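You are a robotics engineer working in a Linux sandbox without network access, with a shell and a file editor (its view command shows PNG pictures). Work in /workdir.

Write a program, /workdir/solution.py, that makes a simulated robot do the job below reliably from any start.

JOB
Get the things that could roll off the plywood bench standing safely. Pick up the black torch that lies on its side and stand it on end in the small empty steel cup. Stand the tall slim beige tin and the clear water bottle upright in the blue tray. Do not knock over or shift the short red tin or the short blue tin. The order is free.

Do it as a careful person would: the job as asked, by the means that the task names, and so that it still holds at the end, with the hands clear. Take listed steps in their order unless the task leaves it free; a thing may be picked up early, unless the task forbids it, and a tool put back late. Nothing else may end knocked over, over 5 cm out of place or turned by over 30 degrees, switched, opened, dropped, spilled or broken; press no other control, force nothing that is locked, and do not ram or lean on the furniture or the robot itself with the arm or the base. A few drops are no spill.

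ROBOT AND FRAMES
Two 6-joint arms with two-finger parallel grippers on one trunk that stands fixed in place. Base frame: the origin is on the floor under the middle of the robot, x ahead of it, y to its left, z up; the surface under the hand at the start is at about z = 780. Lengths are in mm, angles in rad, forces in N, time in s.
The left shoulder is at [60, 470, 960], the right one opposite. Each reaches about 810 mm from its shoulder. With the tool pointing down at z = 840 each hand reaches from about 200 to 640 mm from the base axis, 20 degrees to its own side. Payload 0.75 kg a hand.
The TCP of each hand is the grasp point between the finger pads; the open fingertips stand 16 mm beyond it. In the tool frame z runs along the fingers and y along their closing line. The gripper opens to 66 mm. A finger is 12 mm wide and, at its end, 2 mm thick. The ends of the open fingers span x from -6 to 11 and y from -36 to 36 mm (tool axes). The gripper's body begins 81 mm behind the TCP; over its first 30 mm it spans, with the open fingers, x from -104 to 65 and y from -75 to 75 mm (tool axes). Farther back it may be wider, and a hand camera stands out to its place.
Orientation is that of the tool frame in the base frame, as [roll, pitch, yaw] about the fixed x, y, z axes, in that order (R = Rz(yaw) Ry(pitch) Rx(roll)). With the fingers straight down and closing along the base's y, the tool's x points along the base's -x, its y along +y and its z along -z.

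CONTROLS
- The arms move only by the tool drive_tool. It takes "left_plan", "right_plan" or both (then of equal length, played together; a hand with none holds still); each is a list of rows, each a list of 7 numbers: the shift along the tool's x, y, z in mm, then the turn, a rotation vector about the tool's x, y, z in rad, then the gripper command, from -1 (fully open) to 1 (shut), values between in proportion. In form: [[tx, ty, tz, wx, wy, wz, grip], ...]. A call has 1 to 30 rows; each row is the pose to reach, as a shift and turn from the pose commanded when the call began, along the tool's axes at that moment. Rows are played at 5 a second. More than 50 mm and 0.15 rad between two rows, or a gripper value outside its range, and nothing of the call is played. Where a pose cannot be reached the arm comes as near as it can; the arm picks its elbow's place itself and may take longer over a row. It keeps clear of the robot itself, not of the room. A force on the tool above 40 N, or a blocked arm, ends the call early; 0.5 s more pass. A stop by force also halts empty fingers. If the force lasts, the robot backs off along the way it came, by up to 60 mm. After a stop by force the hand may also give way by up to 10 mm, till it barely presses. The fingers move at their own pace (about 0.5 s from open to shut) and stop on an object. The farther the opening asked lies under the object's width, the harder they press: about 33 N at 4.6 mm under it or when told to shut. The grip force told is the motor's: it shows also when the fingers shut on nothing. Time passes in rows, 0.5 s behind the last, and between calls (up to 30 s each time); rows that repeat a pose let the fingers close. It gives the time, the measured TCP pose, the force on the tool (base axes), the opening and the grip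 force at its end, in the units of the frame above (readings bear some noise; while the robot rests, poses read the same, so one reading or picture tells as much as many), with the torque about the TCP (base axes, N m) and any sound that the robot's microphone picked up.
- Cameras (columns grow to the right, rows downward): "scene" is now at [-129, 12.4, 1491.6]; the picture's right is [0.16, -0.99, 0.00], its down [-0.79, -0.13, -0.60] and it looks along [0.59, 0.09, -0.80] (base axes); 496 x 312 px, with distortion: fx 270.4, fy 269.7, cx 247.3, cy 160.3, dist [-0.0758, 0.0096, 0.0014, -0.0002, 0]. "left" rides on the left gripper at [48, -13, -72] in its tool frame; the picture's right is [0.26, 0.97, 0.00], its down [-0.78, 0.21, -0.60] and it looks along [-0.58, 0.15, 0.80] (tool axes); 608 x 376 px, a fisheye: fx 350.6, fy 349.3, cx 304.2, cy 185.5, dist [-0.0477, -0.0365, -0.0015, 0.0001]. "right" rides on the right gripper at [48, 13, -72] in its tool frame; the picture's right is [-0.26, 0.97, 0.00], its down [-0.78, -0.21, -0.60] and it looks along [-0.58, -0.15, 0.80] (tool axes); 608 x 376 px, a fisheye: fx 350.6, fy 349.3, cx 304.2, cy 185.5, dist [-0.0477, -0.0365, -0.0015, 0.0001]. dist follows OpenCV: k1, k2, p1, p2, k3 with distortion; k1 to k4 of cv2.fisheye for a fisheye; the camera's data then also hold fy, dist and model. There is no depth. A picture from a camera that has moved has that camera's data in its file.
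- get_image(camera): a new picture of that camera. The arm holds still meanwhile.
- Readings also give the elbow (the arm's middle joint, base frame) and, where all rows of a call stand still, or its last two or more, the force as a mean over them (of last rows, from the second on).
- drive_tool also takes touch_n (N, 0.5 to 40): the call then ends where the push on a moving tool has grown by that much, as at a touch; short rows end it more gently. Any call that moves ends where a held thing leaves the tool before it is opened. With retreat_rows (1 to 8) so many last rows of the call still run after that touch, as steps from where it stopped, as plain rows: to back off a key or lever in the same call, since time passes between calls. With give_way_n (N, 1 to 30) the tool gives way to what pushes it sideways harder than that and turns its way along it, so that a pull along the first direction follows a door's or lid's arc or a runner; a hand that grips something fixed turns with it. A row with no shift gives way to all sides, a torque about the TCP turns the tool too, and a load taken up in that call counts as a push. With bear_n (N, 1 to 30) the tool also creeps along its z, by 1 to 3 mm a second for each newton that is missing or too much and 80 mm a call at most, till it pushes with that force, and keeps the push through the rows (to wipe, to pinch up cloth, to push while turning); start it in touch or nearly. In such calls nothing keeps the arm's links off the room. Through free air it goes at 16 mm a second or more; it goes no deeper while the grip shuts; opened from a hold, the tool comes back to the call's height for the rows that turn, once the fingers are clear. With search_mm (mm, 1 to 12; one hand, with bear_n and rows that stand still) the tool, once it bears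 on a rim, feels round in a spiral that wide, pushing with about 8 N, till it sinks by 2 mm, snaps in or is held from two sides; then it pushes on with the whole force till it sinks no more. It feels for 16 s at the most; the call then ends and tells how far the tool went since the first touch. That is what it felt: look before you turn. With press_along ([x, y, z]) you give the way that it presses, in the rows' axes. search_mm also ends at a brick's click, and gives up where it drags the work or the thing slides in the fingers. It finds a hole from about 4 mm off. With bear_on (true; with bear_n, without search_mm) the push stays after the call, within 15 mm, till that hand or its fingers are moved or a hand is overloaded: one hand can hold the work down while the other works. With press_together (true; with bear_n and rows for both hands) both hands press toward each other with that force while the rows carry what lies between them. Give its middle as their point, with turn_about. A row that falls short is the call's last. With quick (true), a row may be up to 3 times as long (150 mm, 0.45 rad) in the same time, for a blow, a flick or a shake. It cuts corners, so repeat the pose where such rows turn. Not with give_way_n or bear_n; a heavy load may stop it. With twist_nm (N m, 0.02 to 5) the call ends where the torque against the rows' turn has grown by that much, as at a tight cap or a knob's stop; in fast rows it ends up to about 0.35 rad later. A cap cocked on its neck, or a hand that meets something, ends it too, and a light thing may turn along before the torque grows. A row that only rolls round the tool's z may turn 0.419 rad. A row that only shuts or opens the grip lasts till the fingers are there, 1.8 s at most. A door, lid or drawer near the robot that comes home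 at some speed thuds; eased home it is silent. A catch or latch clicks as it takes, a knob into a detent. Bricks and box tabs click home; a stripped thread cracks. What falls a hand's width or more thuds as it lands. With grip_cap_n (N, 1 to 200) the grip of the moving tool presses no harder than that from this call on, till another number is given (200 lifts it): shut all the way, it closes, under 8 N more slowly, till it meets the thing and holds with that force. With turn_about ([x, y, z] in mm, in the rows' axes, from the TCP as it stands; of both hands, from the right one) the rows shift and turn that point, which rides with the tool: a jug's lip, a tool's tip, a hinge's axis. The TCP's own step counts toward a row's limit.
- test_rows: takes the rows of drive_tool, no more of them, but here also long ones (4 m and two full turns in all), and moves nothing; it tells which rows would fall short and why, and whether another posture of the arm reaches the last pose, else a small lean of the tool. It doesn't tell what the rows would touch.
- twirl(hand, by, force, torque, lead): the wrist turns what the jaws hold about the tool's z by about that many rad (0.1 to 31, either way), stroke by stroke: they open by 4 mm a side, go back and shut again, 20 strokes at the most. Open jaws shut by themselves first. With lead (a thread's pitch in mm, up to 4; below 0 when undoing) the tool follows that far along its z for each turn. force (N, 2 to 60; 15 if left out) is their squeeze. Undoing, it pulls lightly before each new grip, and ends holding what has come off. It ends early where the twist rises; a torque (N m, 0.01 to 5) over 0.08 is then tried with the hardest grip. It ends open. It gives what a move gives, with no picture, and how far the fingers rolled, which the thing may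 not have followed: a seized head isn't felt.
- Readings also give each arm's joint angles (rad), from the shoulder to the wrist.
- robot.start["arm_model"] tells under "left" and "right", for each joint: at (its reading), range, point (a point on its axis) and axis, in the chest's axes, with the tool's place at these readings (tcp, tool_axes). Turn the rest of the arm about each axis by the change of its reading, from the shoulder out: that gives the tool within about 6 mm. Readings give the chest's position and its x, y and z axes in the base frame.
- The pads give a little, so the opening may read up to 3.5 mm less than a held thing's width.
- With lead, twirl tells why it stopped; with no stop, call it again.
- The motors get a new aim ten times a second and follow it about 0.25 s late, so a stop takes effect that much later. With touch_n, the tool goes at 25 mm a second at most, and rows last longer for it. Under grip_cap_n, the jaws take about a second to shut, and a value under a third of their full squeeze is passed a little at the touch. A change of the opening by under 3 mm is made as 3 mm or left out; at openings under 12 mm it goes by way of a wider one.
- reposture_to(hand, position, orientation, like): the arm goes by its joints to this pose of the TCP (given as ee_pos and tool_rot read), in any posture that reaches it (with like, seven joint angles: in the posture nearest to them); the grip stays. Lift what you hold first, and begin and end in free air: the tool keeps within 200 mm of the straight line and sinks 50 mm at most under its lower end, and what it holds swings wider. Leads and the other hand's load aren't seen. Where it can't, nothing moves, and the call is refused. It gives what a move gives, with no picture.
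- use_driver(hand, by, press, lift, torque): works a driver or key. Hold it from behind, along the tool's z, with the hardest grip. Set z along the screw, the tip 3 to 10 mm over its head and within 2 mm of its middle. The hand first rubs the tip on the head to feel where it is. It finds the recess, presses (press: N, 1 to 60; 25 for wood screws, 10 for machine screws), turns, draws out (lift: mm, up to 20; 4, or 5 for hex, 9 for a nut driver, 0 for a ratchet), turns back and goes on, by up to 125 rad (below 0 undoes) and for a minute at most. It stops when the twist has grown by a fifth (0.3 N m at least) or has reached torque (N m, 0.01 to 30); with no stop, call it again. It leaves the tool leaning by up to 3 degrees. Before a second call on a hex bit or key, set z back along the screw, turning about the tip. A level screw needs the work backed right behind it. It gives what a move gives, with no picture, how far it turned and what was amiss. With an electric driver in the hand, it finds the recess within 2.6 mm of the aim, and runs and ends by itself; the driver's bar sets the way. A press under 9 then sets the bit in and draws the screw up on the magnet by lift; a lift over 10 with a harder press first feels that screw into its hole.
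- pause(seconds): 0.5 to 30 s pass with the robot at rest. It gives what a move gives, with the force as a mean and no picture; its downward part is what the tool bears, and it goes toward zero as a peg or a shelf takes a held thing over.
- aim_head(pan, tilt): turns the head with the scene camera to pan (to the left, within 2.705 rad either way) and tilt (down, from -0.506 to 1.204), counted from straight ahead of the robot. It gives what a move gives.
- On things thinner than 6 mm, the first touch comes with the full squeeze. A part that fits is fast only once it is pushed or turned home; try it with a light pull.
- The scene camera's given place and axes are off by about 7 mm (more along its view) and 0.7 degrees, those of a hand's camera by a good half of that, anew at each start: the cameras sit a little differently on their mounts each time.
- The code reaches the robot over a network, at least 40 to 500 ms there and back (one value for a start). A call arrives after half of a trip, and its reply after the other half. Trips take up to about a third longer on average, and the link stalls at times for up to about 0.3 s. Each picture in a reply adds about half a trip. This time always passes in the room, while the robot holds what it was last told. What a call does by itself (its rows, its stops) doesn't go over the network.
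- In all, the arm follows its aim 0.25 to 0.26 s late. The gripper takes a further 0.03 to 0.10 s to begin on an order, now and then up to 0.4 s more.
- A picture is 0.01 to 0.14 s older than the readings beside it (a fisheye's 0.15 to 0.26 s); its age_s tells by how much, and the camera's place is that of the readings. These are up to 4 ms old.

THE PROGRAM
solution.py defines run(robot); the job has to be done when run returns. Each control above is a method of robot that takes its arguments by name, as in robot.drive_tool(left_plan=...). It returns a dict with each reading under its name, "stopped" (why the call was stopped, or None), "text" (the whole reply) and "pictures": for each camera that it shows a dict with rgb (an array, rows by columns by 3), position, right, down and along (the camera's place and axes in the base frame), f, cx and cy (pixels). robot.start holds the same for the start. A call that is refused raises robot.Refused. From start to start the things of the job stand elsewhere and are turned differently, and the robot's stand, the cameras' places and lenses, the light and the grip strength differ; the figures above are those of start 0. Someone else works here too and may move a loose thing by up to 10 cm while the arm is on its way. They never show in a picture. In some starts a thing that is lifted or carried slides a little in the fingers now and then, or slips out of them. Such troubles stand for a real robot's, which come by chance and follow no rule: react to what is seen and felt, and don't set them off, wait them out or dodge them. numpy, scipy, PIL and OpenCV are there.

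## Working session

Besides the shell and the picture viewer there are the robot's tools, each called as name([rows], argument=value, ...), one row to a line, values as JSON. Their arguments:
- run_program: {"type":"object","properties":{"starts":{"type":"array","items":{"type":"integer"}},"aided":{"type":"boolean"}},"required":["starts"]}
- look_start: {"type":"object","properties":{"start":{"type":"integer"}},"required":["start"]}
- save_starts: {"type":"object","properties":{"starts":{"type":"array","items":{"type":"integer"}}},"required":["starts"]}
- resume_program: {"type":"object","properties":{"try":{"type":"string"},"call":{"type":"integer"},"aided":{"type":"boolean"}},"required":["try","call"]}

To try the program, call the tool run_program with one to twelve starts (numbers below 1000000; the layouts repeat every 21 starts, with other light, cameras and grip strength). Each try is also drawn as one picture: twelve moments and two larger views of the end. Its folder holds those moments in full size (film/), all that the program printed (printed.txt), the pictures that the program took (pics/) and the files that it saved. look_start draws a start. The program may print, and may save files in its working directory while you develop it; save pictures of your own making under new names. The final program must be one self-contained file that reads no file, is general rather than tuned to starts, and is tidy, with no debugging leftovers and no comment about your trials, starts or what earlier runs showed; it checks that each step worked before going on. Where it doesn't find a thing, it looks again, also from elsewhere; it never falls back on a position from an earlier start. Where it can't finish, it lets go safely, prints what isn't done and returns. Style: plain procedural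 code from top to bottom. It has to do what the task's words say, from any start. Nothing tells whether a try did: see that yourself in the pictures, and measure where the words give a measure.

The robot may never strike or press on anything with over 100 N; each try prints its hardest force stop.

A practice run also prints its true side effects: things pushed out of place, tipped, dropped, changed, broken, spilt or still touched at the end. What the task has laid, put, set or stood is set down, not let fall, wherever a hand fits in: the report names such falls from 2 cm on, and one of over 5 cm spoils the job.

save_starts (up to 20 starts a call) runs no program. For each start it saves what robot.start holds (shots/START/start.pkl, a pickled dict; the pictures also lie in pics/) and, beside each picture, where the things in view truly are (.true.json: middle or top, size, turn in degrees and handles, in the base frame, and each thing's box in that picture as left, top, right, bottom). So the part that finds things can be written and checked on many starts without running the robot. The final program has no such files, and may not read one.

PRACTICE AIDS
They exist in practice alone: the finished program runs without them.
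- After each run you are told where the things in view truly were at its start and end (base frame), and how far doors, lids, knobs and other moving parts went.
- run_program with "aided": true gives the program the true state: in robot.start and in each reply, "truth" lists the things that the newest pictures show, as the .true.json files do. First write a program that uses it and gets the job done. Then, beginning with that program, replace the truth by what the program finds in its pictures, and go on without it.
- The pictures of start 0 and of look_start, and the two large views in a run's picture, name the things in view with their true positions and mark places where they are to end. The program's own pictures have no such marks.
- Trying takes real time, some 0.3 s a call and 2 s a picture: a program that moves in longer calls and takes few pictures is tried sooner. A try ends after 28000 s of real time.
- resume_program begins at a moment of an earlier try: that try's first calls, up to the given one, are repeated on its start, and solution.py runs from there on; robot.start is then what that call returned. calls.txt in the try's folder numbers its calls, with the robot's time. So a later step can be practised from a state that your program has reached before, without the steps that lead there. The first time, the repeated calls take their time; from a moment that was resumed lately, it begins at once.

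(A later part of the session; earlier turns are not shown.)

run_program(starts=[110,111,112,113,114,115,116,117,118,119,120], aided=false)

```text
start 110: the program ran to its end; ended at 275 s after 212 calls; force stops 0; side effects: none; picture: runs/017_start110/film.png
truly, at the start (base frame, mm): torch middle [326.0, 0.0, 802.0], turned 150.0 degrees; counting cup middle [480.0, 100.0, 815.0], turned 180.0 degrees; flux tin middle [464.0, -75.0, 865.0], turned 145.0 degrees; blue tray middle [655.0, -62.0, 797.0], turned -97.0 degrees; water bottle middle [379.0, -228.0, 881.0], turned 21.0 degrees; paste tin middle [725.0, -70.0, 818.0], turned 173.0 degrees; lid middle [379.0, -228.0, 980.0], turned 21.0 degrees; tips tin middle [480.0, 250.0, 805.0], turned 180.0 degrees; greasy nozzle middle [545.0, 149.0, 800.0], turned -164.0 degrees; greasy nozzle middle [547.0, 202.0, 800.0], turned -66.0 degrees; greasy nozzle middle [543.0, 251.0, 800.0], turned -58.0 degrees; greasy nozzle middle [588.0, 151.0, 800.0], turned -2.0 degrees
truly, at the end (base frame, mm): torch middle [476.0, 102.0, 866.0], turned 31.0 degrees; counting cup middle [480.0, 100.0, 815.0], turned 180.0 degrees; flux tin middle [569.0, -99.0, 868.0], turned 160.0 degrees; blue tray middle [655.0, -62.0, 797.0], turned -97.0 degrees; water bottle middle [586.0, -15.0, 884.0], turned 85.0 degrees; paste tin middle [725.0, -70.0, 818.0], turned 173.0 degrees; tips tin middle [480.0, 250.0, 805.0], turned 180.0 degrees; greasy nozzle middle [543.0, 251.0, 800.0], turned -58.0 degrees; magnetised punch middle [570.0, 422.0, 802.0], turned -83.0 degrees; magnetised punch middle [564.0, 478.0, 802.0], turned -25.0 degrees; greasy nozzle middle [547.0, 202.0, 800.0], turned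 -66.0 degrees
truly, parts that move: ultrasonic cleaner power switch turns from 0 (shut) to 90 (open) degrees: 0 at the start, 0 to 0 on the way, 0 at the end; ultrasonic cleaner lid turns from 0 (shut) to 105 (open) degrees: -0 at the start, -0 to -0 on the way, -0 at the end
Done: the torch stands in the cup, and the tin and the bottle stand in the tray.

start 111: the program ran to its end; ended at 325 s after 205 calls; force stops 0; side effects: none; picture: runs/017_start111/film.png
truly, at the start (base frame, mm): torch middle [350.0, 139.0, 802.0], turned 111.0 degrees; counting cup middle [480.0, 100.0, 815.0], turned -180.0 degrees; flux tin middle [474.0, -61.0, 865.0], turned 138.0 degrees; blue tray middle [640.0, -70.0, 797.0], turned -90.0 degrees; water bottle middle [295.0, -192.0, 881.0], turned 60.0 degrees; paste tin middle [710.0, -70.0, 818.0], turned -180.0 degrees; lid middle [295.0, -192.0, 980.0], turned 60.0 degrees; tips tin middle [480.0, 250.0, 805.0], turned -180.0 degrees; greasy nozzle middle [544.0, 149.0, 800.0], turned -164.0 degrees; greasy nozzle middle [547.0, 202.0, 800.0], turned -66.0 degrees; greasy nozzle middle [543.0, 251.0, 800.0], turned -58.0 degrees; greasy nozzle middle [588.0, 151.0, 800.0], turned -2.0 degrees; greasy nozzle middle [588.0, 197.0, 800.0], turned 119.0 degrees; greasy nozzle middle [587.0, 249.0, 800.0], turned 70.0 degrees; ultrasonic cleaner power switch middle [659.0, 135.0, 830.0], turned to 0.0 degrees (shut 0.0, open 90.0); red tray middle [610.0, -250.0, 797.0], turned -90.0 degrees
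truly, at the end (base frame, mm): torch middle [483.0, 102.0, 866.0], turned 20.0 degrees; counting cup middle [480.0, 100.0, 815.0], turned -180.0 degrees; flux tin middle [559.0, -117.0, 868.0], turned 117.0 degrees; blue tray middle [640.0, -70.0, 797.0], turned -90.0 degrees; water bottle middle [567.0, -35.0, 884.0], turned 84.0 degrees; paste tin middle [710.0, -70.0, 818.0], turned 180.0 degrees; tips tin middle [480.0, 250.0, 805.0], turned -180.0 degrees; greasy nozzle middle [543.0, 251.0, 800.0], turned -58.0 degrees; magnetised punch middle [570.0, 422.0, 802.0], turned -83.0 degrees; magnetised punch middle [564.0, 479.0, 802.0], turned -25.0 degrees; lid middle [567.0, -35.0, 983.0], turned 84.0 degrees; greasy nozzle middle [547.0, 202.0, 800.0], turned -66.0 degrees; greasy nozzle middle [587.0, 249.0, 800.0], turned 70.0 degrees
truly, parts that move: ultrasonic cleaner power switch turns from 0 (shut) to 90 (open) degrees: 0 at the start, 0 to 0 on the way, 0 at the end; ultrasonic cleaner lid turns from 0 (shut) to 105 (open) degrees: -0 at the start, -0 to -0 on the way, -0 at the end
Done: the torch stands in the cup, and the tin and the bottle stand in the tray.

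start 112: the program ran to its end; ended at 389 s after 233 calls; force stops 0; side effects: none; picture: runs/017_start112/film.png
truly, at the start (base frame, mm): torch middle [262.0, 142.0, 802.0], turned -115.0 degrees; counting cup middle [480.0, 100.0, 815.0], turned -180.0 degrees; flux tin middle [382.0, -24.0, 865.0], turned 32.0 degrees; blue tray middle [640.0, -70.0, 797.0], turned -90.0 degrees; water bottle middle [383.0, -196.0, 881.0], turned -158.0 degrees; paste tin middle [710.0, -70.0, 818.0], turned -180.0 degrees; lid middle [383.0, -196.0, 980.0], turned -158.0 degrees; tips tin middle [480.0, 250.0, 805.0], turned -180.0 degrees; greasy nozzle middle [544.0, 149.0, 800.0], turned -164.0 degrees; greasy nozzle middle [547.0, 202.0, 800.0], turned -66.0 degrees; greasy nozzle middle [543.0, 251.0, 800.0], turned -58.0 degrees; greasy nozzle middle [588.0, 151.0, 800.0], turned -2.0 degrees; greasy nozzle middle [588.0, 197.0, 800.0], turned 119.0 degrees; greasy nozzle middle [587.0, 249.0, 800.0], turned 70.0 degrees; ultrasonic cleaner power switch middle [659.0, 135.0, 830.0], turned to 0.0 degrees (shut 0.0, open 90.0); red tray middle [610.0, -250.0, 797.0], turned -90.0 degrees
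truly, at the end (base frame, mm): torch middle [481.0, 96.0, 866.0], turned 21.0 degrees; counting cup middle [480.0, 100.0, 815.0], turned 180.0 degrees; flux tin middle [587.0, -118.0, 868.0], turned 30.0 degrees; blue tray middle [640.0, -70.0, 797.0], turned -90.0 degrees; water bottle middle [570.0, -34.0, 884.0], turned -123.0 degrees; paste tin middle [710.0, -70.0, 818.0], turned 180.0 degrees; tips tin middle [480.0, 250.0, 805.0], turned -180.0 degrees; greasy nozzle middle [543.0, 251.0, 800.0], turned -58.0 degrees; magnetised punch middle [570.0, 422.0, 802.0], turned -83.0 degrees; magnetised punch middle [564.0, 479.0, 802.0], turned -25.0 degrees; greasy nozzle middle [547.0, 202.0, 800.0], turned -66.0 degrees; lid middle [570.0, -34.0, 983.0], turned -123.0 degrees; greasy nozzle middle [587.0, 249.0, 800.0], turned 70.0 degrees
truly, parts that move: ultrasonic cleaner power switch turns from 0 (shut) to 90 (open) degrees: 0 at the start, 0 to 0 on the way, 0 at the end; ultrasonic cleaner lid turns from 0 (shut) to 105 (open) degrees: -0 at the start, -0 to -0 on the way, -0 at the end
Starting over: the torch is no longer where it was.
Done: the torch stands in the cup, and the tin and the bottle stand in the tray.

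start 113: the program ran to its end; ended at 264 s after 216 calls; force stops 0; side effects: none; picture: runs/017_start113/film.png
truly, at the start (base frame, mm): torch middle [334.0, 64.0, 802.0], turned 51.0 degrees; counting cup middle [480.0, 100.0, 815.0], turned 180.0 degrees; flux tin middle [358.0, -70.0, 865.0], turned -60.0 degrees; blue tray middle [640.0, -70.0, 797.0], turned -90.0 degrees; water bottle middle [450.0, -125.0, 881.0], turned 148.0 degrees; paste tin middle [710.0, -70.0, 818.0], turned 180.0 degrees; lid middle [450.0, -125.0, 980.0], turned 148.0 degrees; tips tin middle [480.0, 250.0, 805.0], turned 180.0 degrees; greasy nozzle middle [545.0, 149.0, 800.0], turned -164.0 degrees; greasy nozzle middle [547.0, 202.0, 800.0], turned -66.0 degrees; greasy nozzle middle [588.0, 151.0, 800.0], turned -2.0 degrees; greasy nozzle middle [543.0, 251.0, 800.0], turned -58.0 degrees; greasy nozzle middle [588.0, 197.0, 800.0], turned 119.0 degrees; greasy nozzle middle [588.0, 249.0, 800.0], turned 70.0 degrees; ultrasonic cleaner power switch middle [659.0, 135.0, 830.0], turned to 0.0 degrees (shut 0.0, open 90.0)
truly, at the end (base frame, mm): torch middle [478.0, 98.0, 866.0], turned 46.0 degrees; counting cup middle [480.0, 100.0, 815.0], turned 180.0 degrees; flux tin middle [557.0, -25.0, 868.0], turned -24.0 degrees; blue tray middle [640.0, -70.0, 797.0], turned -90.0 degrees; water bottle middle [568.0, -104.0, 884.0], turned 133.0 degrees; paste tin middle [710.0, -70.0, 818.0], turned -180.0 degrees; tips tin middle [480.0, 250.0, 805.0], turned 180.0 degrees; lid middle [568.0, -104.0, 983.0], turned 133.0 degrees; greasy nozzle middle [543.0, 251.0, 800.0], turned -58.0 degrees; magnetised punch middle [570.0, 422.0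, 802.0], turned -83.0 degrees; magnetised punch middle [564.0, 478.0, 802.0], turned -25.0 degrees; greasy nozzle middle [547.0, 202.0, 800.0], turned -66.0 degrees; greasy nozzle middle [588.0, 249.0, 800.0], turned 70.0 degrees
truly, parts that move: ultrasonic cleaner power switch turns from 0 (shut) to 90 (open) degrees: 0 at the start, 0 to 0 on the way, 0 at the end; ultrasonic cleaner lid turns from 0 (shut) to 105 (open) degrees: -0 at the start, -0 to -0 on the way, -0 at the end
Done: the torch stands in the cup, and the tin and the bottle stand in the tray.

start 114: the program ran to its end; ended at 312 s after 235 calls; force stops 0; side effects: none; picture: runs/017_start114/film.png
truly, at the start (base frame, mm): torch middle [373.0, 91.0, 802.0], turned 92.0 degrees; counting cup middle [480.0, 100.0, 815.0], turned -180.0 degrees; flux tin middle [454.0, 5.0, 865.0], turned 3.0 degrees; blue tray middle [640.0, -70.0, 797.0], turned -90.0 degrees; water bottle middle [412.0, -111.0, 881.0], turned -106.0 degrees; paste tin middle [710.0, -70.0, 818.0], turned -180.0 degrees; lid middle [412.0, -111.0, 980.0], turned -106.0 degrees; tips tin middle [480.0, 250.0, 805.0], turned -180.0 degrees; greasy nozzle middle [544.0, 149.0, 800.0], turned -164.0 degrees; greasy nozzle middle [547.0, 202.0, 800.0], turned -66.0 degrees; red tray middle [610.0, -250.0, 797.0], turned -90.0 degrees; greasy nozzle middle [543.0, 251.0, 800.0], turned -58.0 degrees; greasy nozzle middle [588.0, 151.0, 800.0], turned -2.0 degrees; greasy nozzle middle [588.0, 197.0, 800.0], turned 119.0 degrees; greasy nozzle middle [587.0, 249.0, 800.0], turned 70.0 degrees; ultrasonic cleaner power switch middle [659.0, 135.0, 830.0], turned to 0.0 degrees (shut 0.0,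 open 90.0)
truly, at the end (base frame, mm): torch middle [478.0, 101.0, 866.0], turned 49.0 degrees; counting cup middle [480.0, 100.0, 815.0], turned -180.0 degrees; flux tin middle [559.0, -24.0, 868.0], turned 22.0 degrees; blue tray middle [640.0, -70.0, 797.0], turned -90.0 degrees; water bottle middle [570.0, -105.0, 884.0], turned -81.0 degrees; paste tin middle [710.0, -70.0, 818.0], turned -180.0 degrees; tips tin middle [480.0, 250.0, 805.0], turned -180.0 degrees; lid middle [570.0, -105.0, 983.0], turned -81.0 degrees; greasy nozzle middle [543.0, 251.0, 800.0], turned -58.0 degrees; magnetised punch middle [570.0, 422.0, 802.0], turned -83.0 degrees; magnetised punch middle [564.0, 479.0, 802.0], turned -25.0 degrees; greasy nozzle middle [547.0, 202.0, 800.0], turned -66.0 degrees; greasy nozzle middle [587.0, 249.0, 800.0], turned 70.0 degrees
truly, parts that move: ultrasonic cleaner power switch turns from 0 (shut) to 90 (open) degrees: 0 at the start, 0 to 0 on the way, 0 at the end; ultrasonic cleaner lid turns from 0 (shut) to 105 (open) degrees: -0 at the start, -0 to -0 on the way, -0 at the end
Checking the load: the left arm was stopped: stopped in row 8 (left hand): the held thing left the tool; the commanded pose is now the measured one.
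Starting over: the tin has slipped out of the fingers.
Done: the torch stands in the cup, and the tin and the bottle stand in the tray.

start 115: the program ran to its end; ended at 314 s after 227 calls; force stops 0; side effects: none; picture: runs/017_start115/film.png
truly, at the start (base frame, mm): torch middle [317.0, 176.0, 802.0], turned -146.0 degrees; counting cup middle [423.0, -13.0, 815.0], turned 80.0 degrees; flux tin middle [320.0, -52.0, 865.0], turned 49.0 degrees; blue tray middle [640.0, -120.0, 797.0], turned -90.0 degrees; water bottle middle [404.0, -331.0, 881.0], turned -13.0 degrees; paste tin middle [710.0, -120.0, 818.0], turned -180.0 degrees; lid middle [404.0, -331.0, 980.0], turned -13.0 degrees; tips tin middle [480.0, 200.0, 805.0], turned -180.0 degrees; greasy nozzle middle [544.0, 99.0, 800.0], turned -164.0 degrees; greasy nozzle middle [547.0, 152.0, 800.0], turned -66.0 degrees; greasy nozzle middle [543.0, 201.0, 800.0], turned -58.0 degrees; greasy nozzle middle [588.0, 101.0, 800.0], turned -2.0 degrees; greasy nozzle middle [588.0, 147.0, 800.0], turned 119.0 degrees; greasy nozzle middle [587.0, 199.0, 800.0], turned 70.0 degrees; red tray middle [610.0, -300.0, 797.0], turned -90.0 degrees
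truly, at the end (base frame, mm): torch middle [427.0, -18.0, 866.0], turned 166.0 degrees; counting cup middle [423.0, -13.0, 815.0], turned 80.0 degrees; flux tin middle [560.0, -72.0, 868.0], turned 50.0 degrees; blue tray middle [640.0, -120.0, 797.0], turned -90.0 degrees; water bottle middle [569.0, -156.0, 884.0], turned 13.0 degrees; paste tin middle [710.0, -120.0, 818.0], turned 180.0 degrees; lid middle [569.0, -156.0, 983.0], turned 13.0 degrees; tips tin middle [480.0, 200.0, 805.0], turned -180.0 degrees; magnetised punch middle [570.0, 372.0, 802.0], turned -83.0 degrees; magnetised punch middle [564.0, 429.0, 802.0], turned -25.0 degrees; greasy nozzle middle [543.0, 201.0, 800.0], turned -58.0 degrees; magnetised punch middle [615.0, 372.0, 802.0], turned 171.0 degrees; magnetised punch middle [615.0, 423.0, 802.0], turned -22.0 degrees
truly, parts that move: ultrasonic cleaner power switch turns from 0 (shut) to 90 (open) degrees: 0 at the start, 0 to 0 on the way, 0 at the end; ultrasonic cleaner lid turns from 0 (shut) to 105 (open) degrees: -0 at the start, -0 to -0 on the way, -0 at the end
Starting over: the torch is no longer where it was.
Done: the torch stands in the cup, and the tin and the bottle stand in the tray.

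start 116: the program ran to its end; ended at 316 s after 246 calls; force stops 0; side effects: none; picture: runs/017_start116/film.png
truly, at the start (base frame, mm): torch middle [312.0, 2.0, 802.0], turned -159.0 degrees; counting cup middle [480.0, 100.0, 815.0], turned -180.0 degrees; flux tin middle [339.0, -96.0, 865.0], turned -41.0 degrees; blue tray middle [640.0, -70.0, 797.0], turned -90.0 degrees; water bottle middle [417.0, -117.0, 881.0], turned -94.0 degrees; paste tin middle [710.0, -70.0, 818.0], turned -180.0 degrees; lid middle [417.0, -117.0, 980.0], turned -94.0 degrees; tips tin middle [480.0, 250.0, 805.0], turned -180.0 degrees; red tray middle [610.0, -250.0, 797.0], turned -90.0 degrees; greasy nozzle middle [547.0, 202.0, 800.0], turned -66.0 degrees; greasy nozzle middle [543.0, 251.0, 800.0], turned -58.0 degrees; greasy nozzle middle [588.0, 151.0, 800.0], turned -2.0 degrees; greasy nozzle middle [588.0, 197.0, 800.0], turned 119.0 degrees; greasy nozzle middle [587.0, 249.0, 800.0], turned 70.0 degrees; shop rag middle [612.0, -460.0, 781.0], its own corners [[659.0, -355.0, 781.0], [658.0, -357.0, 783.0], [668.0, -556.0, 783.0], [671.0, -555.0, 781.0]], 52% lying open
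truly, at the end (base frame, mm): torch middle [481.0, 96.0, 866.0], turned 46.0 degrees; counting cup middle [480.0, 100.0, 815.0], turned 180.0 degrees; flux tin middle [560.0, -23.0, 868.0], turned 5.0 degrees; blue tray middle [640.0, -70.0, 797.0], turned -90.0 degrees; water bottle middle [568.0, -103.0, 884.0], turned -153.0 degrees; paste tin middle [710.0, -70.0, 818.0], turned -180.0 degrees; tips tin middle [480.0, 250.0, 805.0], turned -180.0 degrees; lid middle [568.0, -103.0, 983.0], turned -153.0 degrees; greasy nozzle middle [543.0, 251.0, 800.0], turned -58.0 degrees; magnetised punch middle [570.0, 422.0, 802.0], turned -83.0 degrees; magnetised punch middle [564.0, 479.0, 802.0], turned -25.0 degrees; greasy nozzle middle [547.0, 202.0, 800.0], turned -66.0 degrees; greasy nozzle middle [587.0, 249.0, 800.0], turned 70.0 degrees; magnetised punch middle [615.0, 422.0, 802.0], turned 171.0 degrees
truly, parts that move: ultrasonic cleaner power switch turns from 0 (shut) to 90 (open) degrees: 0 at the start, 0 to 0 on the way, 0 at the end; ultrasonic cleaner lid turns from 0 (shut) to 105 (open) degrees: -0 at the start, -0 to -0 on the way, -0 at the end
Checking the load: the left arm was stopped: stopped in row 8 (left hand): the held thing left the tool; the commanded pose is now the measured one.
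Starting over: the torch has slipped out of the fingers.
Done: the torch stands in the cup, and the tin and the bottle stand in the tray.

start 117: the program ran to its end; ended at 256 s after 214 calls; force stops 0; side effects: none; picture: runs/017_start117/film.png
truly, at the start (base frame, mm): torch middle [337.0, 130.0, 802.0], turned 54.0 degrees; counting cup middle [480.0, 100.0, 815.0], turned 180.0 degrees; flux tin middle [347.0, -108.0, 865.0], turned 0.0 degrees; blue tray middle [640.0, -70.0, 797.0], turned -90.0 degrees; water bottle middle [344.0, -223.0, 881.0], turned 57.0 degrees; paste tin middle [710.0, -70.0, 818.0], turned 180.0 degrees; lid middle [344.0, -223.0, 980.0], turned 57.0 degrees; tips tin middle [480.0, 250.0, 805.0], turned 180.0 degrees; greasy nozzle middle [545.0, 149.0, 800.0], turned -164.0 degrees; greasy nozzle middle [547.0, 202.0, 800.0], turned -66.0 degrees; greasy nozzle middle [543.0, 251.0, 800.0], turned -58.0 degrees; greasy nozzle middle [588.0, 151.0, 800.0], turned -2.0 degrees; greasy nozzle middle [588.0, 197.0, 800.0], turned 119.0 degrees; greasy nozzle middle [588.0, 249.0, 800.0], turned 70.0 degrees; ultrasonic cleaner power switch middle [659.0, 135.0, 830.0], turned to 0.0 degrees (shut 0.0, open 90.0); red tray middle [610.0, -250.0, 797.0], turned -90.0 degrees
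truly, at the end (base frame, mm): torch middle [476.0, 95.0, 866.0], turned 33.0 degrees; counting cup middle [480.0, 100.0, 815.0], turned 180.0 degrees; flux tin middle [561.0, -115.0, 868.0], turned -1.0 degrees; blue tray middle [640.0, -70.0, 797.0], turned -90.0 degrees; water bottle middle [568.0, -34.0, 884.0], turned 94.0 degrees; paste tin middle [710.0, -70.0, 818.0], turned 180.0 degrees; tips tin middle [480.0, 250.0, 805.0], turned 180.0 degrees; greasy nozzle middle [543.0, 251.0, 800.0], turned -58.0 degrees; magnetised punch middle [570.0, 422.0, 802.0], turned -83.0 degrees; magnetised punch middle [564.0, 478.0, 802.0], turned -25.0 degrees; greasy nozzle middle [547.0, 202.0, 800.0], turned -66.0 degrees; lid middle [568.0, -34.0, 983.0], turned 94.0 degrees; greasy nozzle middle [588.0, 249.0, 800.0], turned 70.0 degrees; magnetised punch middle [615.0, 422.0, 802.0], turned 171.0 degrees
truly, parts that move: ultrasonic cleaner power switch turns from 0 (shut) to 90 (open) degrees: 0 at the start, 0 to 0 on the way, 0 at the end; ultrasonic cleaner lid turns from 0 (shut) to 105 (open) degrees: -0 at the start, -0 to -0 on the way, -0 at the end
Done: the torch stands in the cup, and the tin and the bottle stand in the tray.

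start 118: the program ran to its end; ended at 252 s after 203 calls; force stops 0; side effects: none; picture: runs/017_start118/film.png
truly, at the start (base frame, mm): torch middle [331.0, 27.0, 802.0], turned -161.0 degrees; counting cup middle [480.0, 100.0, 815.0], turned 180.0 degrees; flux tin middle [466.0, -44.0, 865.0], turned -88.0 degrees; blue tray middle [640.0, -70.0, 797.0], turned -90.0 degrees; water bottle middle [358.0, -116.0, 881.0], turned -162.0 degrees; paste tin middle [710.0, -70.0, 818.0], turned 180.0 degrees; lid middle [358.0, -116.0, 980.0], turned -162.0 degrees; tips tin middle [480.0, 250.0, 805.0], turned 180.0 degrees; red tray middle [610.0, -250.0, 797.0], turned -90.0 degrees; greasy nozzle middle [545.0, 149.0, 800.0], turned -164.0 degrees; greasy nozzle middle [547.0, 202.0, 800.0], turned -66.0 degrees; greasy nozzle middle [543.0, 251.0, 800.0], turned -58.0 degrees; greasy nozzle middle [588.0, 151.0, 800.0], turned -2.0 degrees; greasy nozzle middle [588.0, 197.0, 800.0], turned 119.0 degrees
truly, at the end (base frame, mm): torch middle [479.0, 95.0, 866.0], turned 31.0 degrees; counting cup middle [480.0, 100.0, 815.0], turned 180.0 degrees; flux tin middle [558.0, -20.0, 868.0], turned -125.0 degrees; blue tray middle [640.0, -70.0, 797.0], turned -90.0 degrees; water bottle middle [594.0, -105.0, 884.0], turned -112.0 degrees; paste tin middle [710.0, -70.0, 818.0], turned 180.0 degrees; tips tin middle [480.0, 250.0, 805.0], turned 180.0 degrees; lid middle [594.0, -105.0, 983.0], turned -112.0 degrees; greasy nozzle middle [543.0, 251.0, 800.0], turned -58.0 degrees; magnetised punch middle [570.0, 422.0, 802.0], turned -83.0 degrees; magnetised punch middle [564.0, 478.0, 802.0], turned -25.0 degrees; greasy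 nozzle middle [547.0, 202.0, 800.0], turned -66.0 degrees; greasy nozzle middle [588.0, 249.0, 800.0], turned 70.0 degrees
truly, parts that move: ultrasonic cleaner power switch turns from 0 (shut) to 90 (open) degrees: 0 at the start, 0 to 0 on the way, 0 at the end; ultrasonic cleaner lid turns from 0 (shut) to 105 (open) degrees: -0 at the start, -0 to -0 on the way, -0 at the end
Done: the torch stands in the cup, and the tin and the bottle stand in the tray.

start 119: the program ran to its end; ended at 248 s after 208 calls; force stops 0; side effects: none; picture: runs/017_start119/film.png
truly, at the start (base frame, mm): torch middle [331.0, 67.0, 802.0], turned -144.0 degrees; counting cup middle [480.0, 50.0, 815.0], turned -180.0 degrees; flux tin middle [409.0, -60.0, 865.0], turned 160.0 degrees; blue tray middle [640.0, -120.0, 797.0], turned -90.0 degrees; water bottle middle [382.0, -154.0, 881.0], turned -106.0 degrees; paste tin middle [710.0, -120.0, 818.0], turned -180.0 degrees; lid middle [382.0, -154.0, 980.0], turned -106.0 degrees; tips tin middle [480.0, 200.0, 805.0], turned -180.0 degrees; greasy nozzle middle [544.0, 99.0, 800.0], turned -164.0 degrees; greasy nozzle middle [547.0, 152.0, 800.0], turned -66.0 degrees; greasy nozzle middle [543.0, 201.0, 800.0], turned -58.0 degrees; greasy nozzle middle [588.0, 101.0, 800.0], turned -2.0 degrees; greasy nozzle middle [588.0, 147.0, 800.0], turned 119.0 degrees; greasy nozzle middle [587.0, 199.0, 800.0], turned 70.0 degrees; ultrasonic cleaner power switch middle [659.0, 85.0, 830.0], turned to 0.0 degrees (shut 0.0, open 90.0); magnetised punch middle [570.0, 372.0, 802.0], turned -83.0 degrees
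truly, at the end (base frame, mm): torch middle [478.0, 48.0, 866.0], turned -3.0 degrees; counting cup middle [480.0, 50.0, 815.0], turned 180.0 degrees; flux tin middle [557.0, -72.0, 868.0], turned 162.0 degrees; blue tray middle [640.0, -120.0, 797.0], turned -90.0 degrees; water bottle middle [567.0, -153.0, 884.0], turned -140.0 degrees; paste tin middle [710.0, -120.0, 818.0], turned 180.0 degrees; lid middle [567.0, -153.0, 983.0], turned -140.0 degrees; tips tin middle [480.0, 200.0, 805.0], turned -180.0 degrees; magnetised punch middle [570.0, 372.0, 802.0], turned -83.0 degrees; magnetised punch middle [564.0, 429.0, 802.0], turned -25.0 degrees; greasy nozzle middle [543.0, 201.0, 800.0], turned -58.0 degrees; magnetised punch middle [615.0, 372.0, 802.0], turned 171.0 degrees
truly, parts that move: ultrasonic cleaner power switch turns from 0 (shut) to 90 (open) degrees: 0 at the start, 0 to 0 on the way, 0 at the end; ultrasonic cleaner lid turns from 0 (shut) to 105 (open) degrees: -0 at the start, -0 to -0 on the way, -0 at the end
Done: the torch stands in the cup, and the tin and the bottle stand in the tray.

start 120: the program ran to its end; ended at 256 s after 211 calls; force stops 0; side effects: none; picture: runs/017_start120/film.png
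truly, at the start (base frame, mm): torch middle [334.0, 154.0, 802.0], turned -81.0 degrees; counting cup middle [480.0, 100.0, 815.0], turned 180.0 degrees; flux tin middle [327.0, -51.0, 865.0], turned 33.0 degrees; blue tray middle [640.0, -70.0, 797.0], turned -90.0 degrees; water bottle middle [279.0, -163.0, 881.0], turned 19.0 degrees; paste tin middle [710.0, -70.0, 818.0], turned 180.0 degrees; lid middle [279.0, -163.0, 980.0], turned 19.0 degrees; tips tin middle [480.0, 250.0, 805.0], turned 180.0 degrees; greasy nozzle middle [545.0, 149.0, 800.0], turned -164.0 degrees; greasy nozzle middle [547.0, 202.0, 800.0], turned -66.0 degrees; red tray middle [610.0, -250.0, 797.0], turned -90.0 degrees; greasy nozzle middle [588.0, 151.0, 800.0], turned -2.0 degrees; greasy nozzle middle [543.0, 251.0, 800.0], turned -58.0 degrees; greasy nozzle middle [588.0, 197.0, 800.0], turned 119.0 degrees; greasy nozzle middle [588.0, 249.0, 800.0], turned 70.0 degrees; ultrasonic cleaner power switch middle [659.0, 135.0, 830.0], turned to 0.0 degrees (shut 0.0, open 90.0)
truly, at the end (base frame, mm): torch middle [481.0, 100.0, 866.0], turned -4.0 degrees; counting cup middle [480.0, 100.0, 815.0], turned 180.0 degrees; flux tin middle [558.0, -114.0, 868.0], turned 33.0 degrees; blue tray middle [640.0, -70.0, 797.0], turned -90.0 degrees; water bottle middle [569.0, -34.0, 884.0], turned 30.0 degrees; paste tin middle [710.0, -70.0, 818.0], turned -180.0 degrees; tips tin middle [480.0, 250.0, 805.0], turned 180.0 degrees; greasy nozzle middle [543.0, 251.0, 800.0], turned -58.0 degrees; magnetised punch middle [570.0, 422.0, 802.0], turned -83.0 degrees; magnetised punch middle [564.0, 478.0, 802.0], turned -25.0 degrees; lid middle [569.0, -34.0, 983.0], turned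 30.0 degrees; greasy nozzle middle [547.0, 202.0, 800.0], turned -66.0 degrees; greasy nozzle middle [588.0, 249.0, 800.0], turned 70.0 degrees
truly, parts that move: ultrasonic cleaner power switch turns from 0 (shut) to 90 (open) degrees: 0 at the start, 0 to 0 on the way, 0 at the end; ultrasonic cleaner lid turns from 0 (shut) to 105 (open) degrees: -0 at the start, -0 to -0 on the way, -0 at the end
Done: the torch stands in the cup, and the tin and the bottle stand in the tray.
```

```bash
cd /workdir && cmp solution.py runs/017_start120/solution.py && cmp solution.py final_v2.py && echo same && python3 - <<'EOF'
import glob,cv2,numpy as np
T=[]
for s in range(110,121):
    f=sorted(glob.glob(f'runs/017_start{s}/pics/*scene*.png'))[-1]
    im=cv2.resize(cv2.imread(f)[30:190,150:350],None,fx=1.9,fy=1.9,interpolation=cv2.INTER_CUBIC)
    cv2.putText(im,str(s),(5,295),0,0.8,(0,0,255),2); T.append(im)
T.append(0*T[0])
cv2.imwrite('v/ends017.png',np.vstack([np.hstack(T[i:i+4]) for i in (0,4,8)]))
EOF
grep -n "#" solution.py | cut -c1-140
```

```text
same
22:# ---------------------------------------------------------------- geometry
64:# ---------------------------------------------------------------- arm kinematics
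70:# An arm's calibration: joint offsets, turn and shift of its base, turn and shift of its camera.
124:# ---------------------------------------------------------------- cameras
126:# Outline of one open fingertip in the tool frame, and the corners of what a finger hides.
221:# ---------------------------------------------------------------- calibration
346:# ---------------------------------------------------------------- finding things
348:# A thing's frame has its origin in the middle of the end it stands on, and z along its axis.
349:# walls: (height, radius) at both ends of a stretch whose flanks show in a picture.
350:# rings: (height, radius, slopes in degrees of the normals of the faces that meet there).
351:# spots: (height, radius, slope of the normal, colour).
377:# Cylinders (radius, height) that enclose the solid things.
690:# ---------------------------------------------------------------- clearance
692:# Balls (x, y, z, radius in the tool frame) that cover a finger, counted from its pad, and the hand.
736:# ---------------------------------------------------------------- planning
739:# How far from its foot a thing is gripped when standing or lying, how far its axis is then beyond the TCP,
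740:# its width there, and the opening with which the fingers come to it.
917:# ---------------------------------------------------------------- moving
919:# A joint comes to rest short of its command by this much, and sags under the arm's weight.
1047:# ---------------------------------------------------------------- looking
1136:        # Its ends look alike, but when it topples its foot stays the nearer to where it was.
1182:# ---------------------------------------------------------------- handling
```

View /workdir/v/ends017.png

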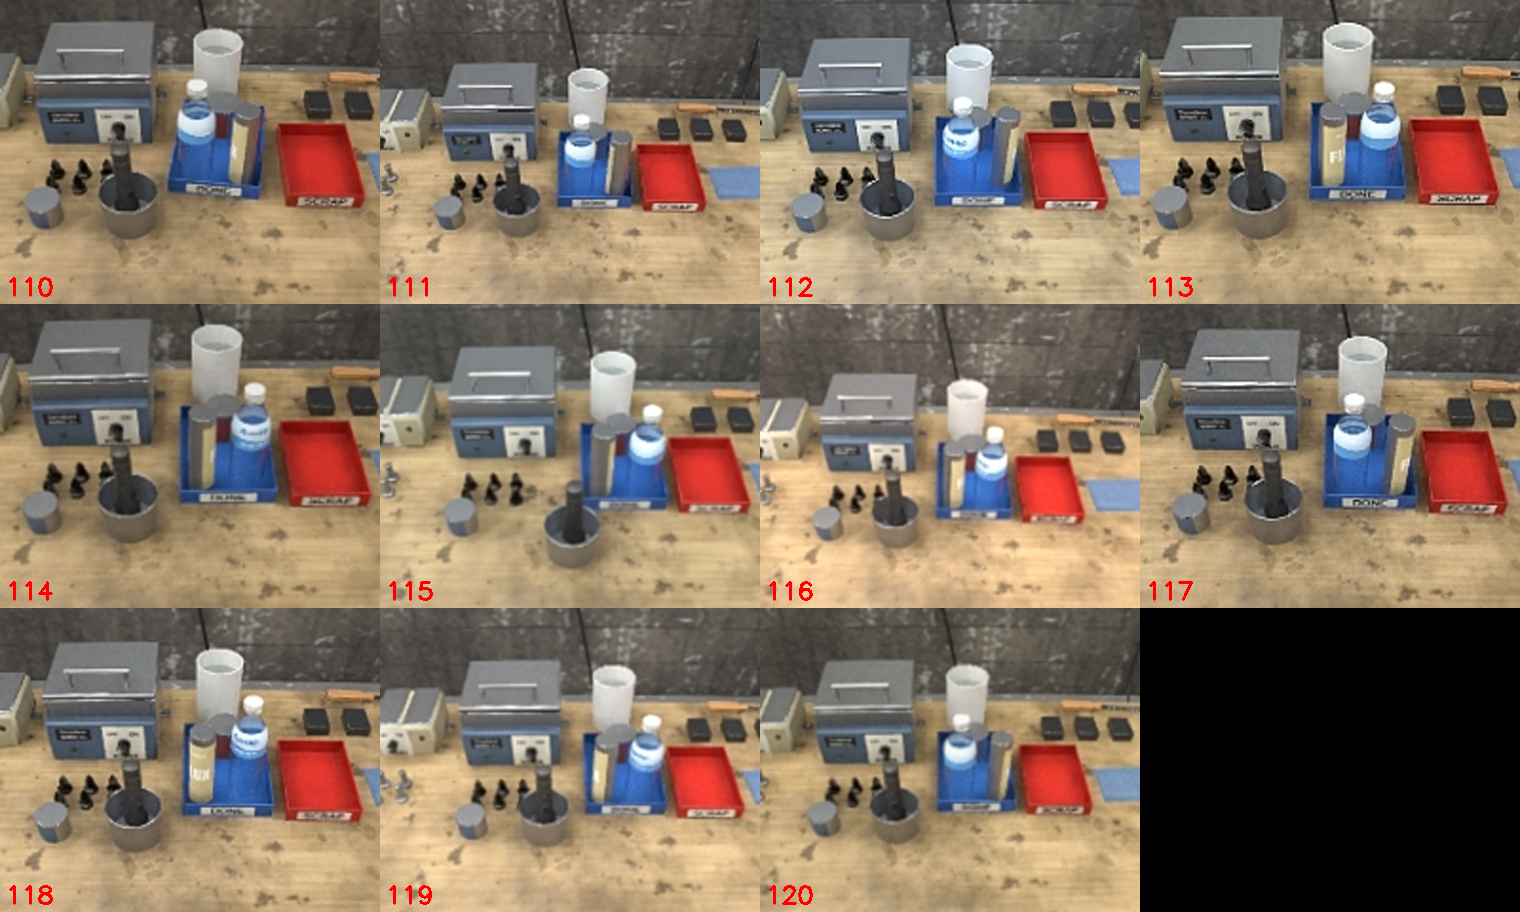

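View /workdir/runs/017_start114/film.png

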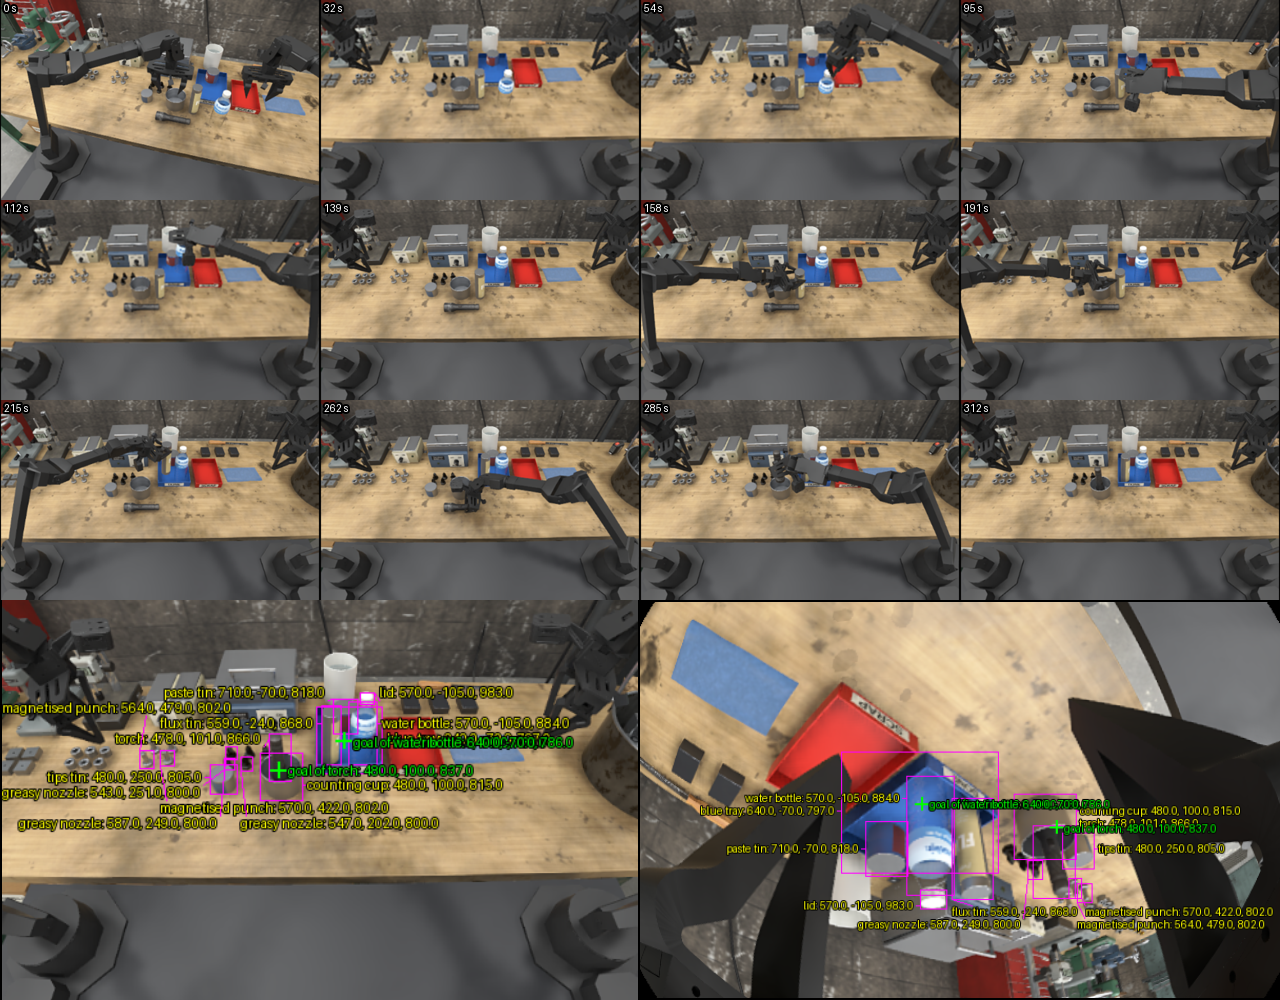

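View /workdir/runs/017_start116/film.png

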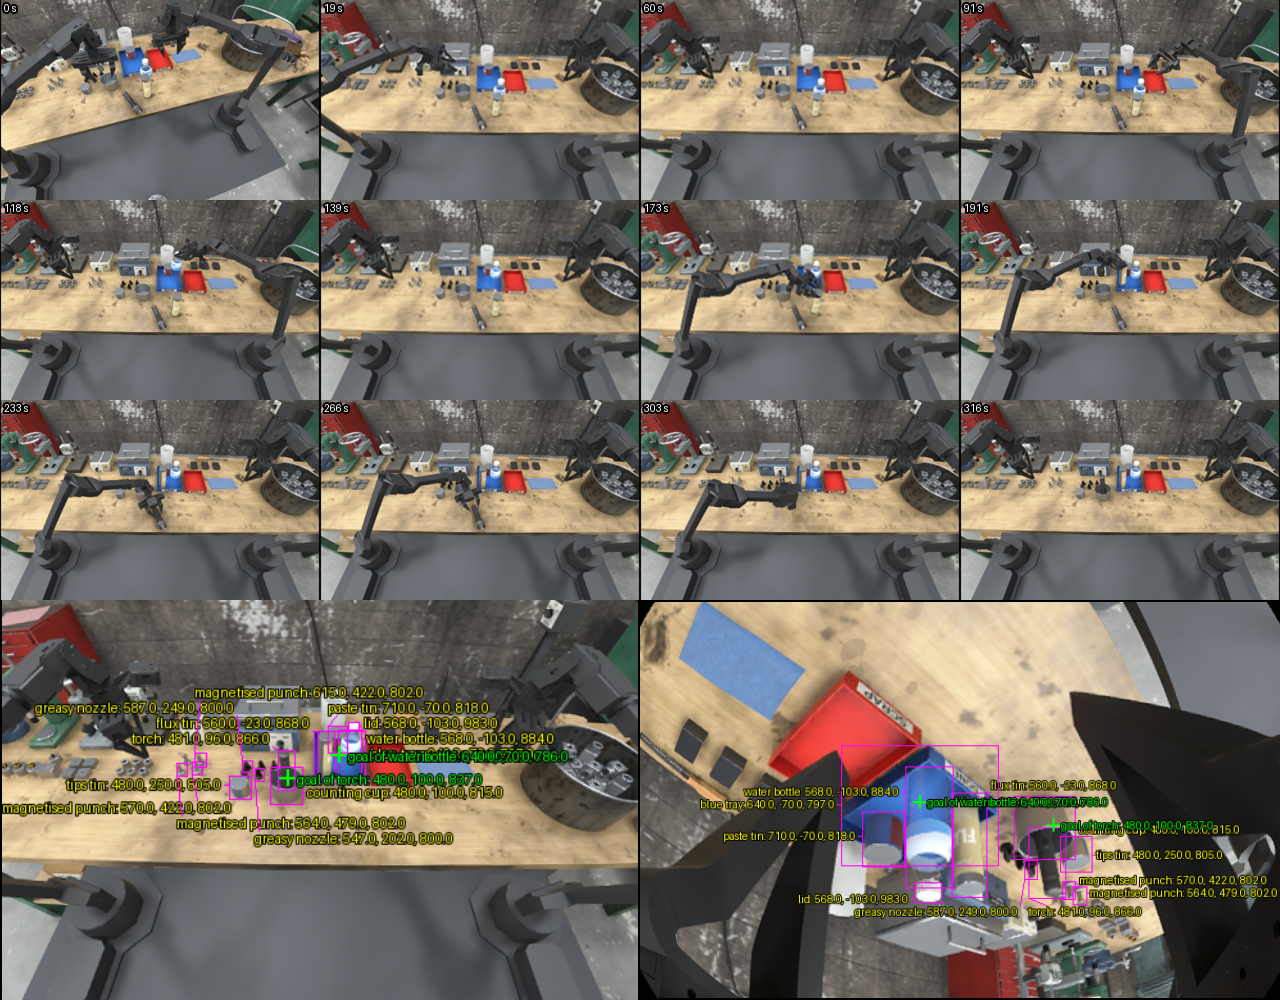

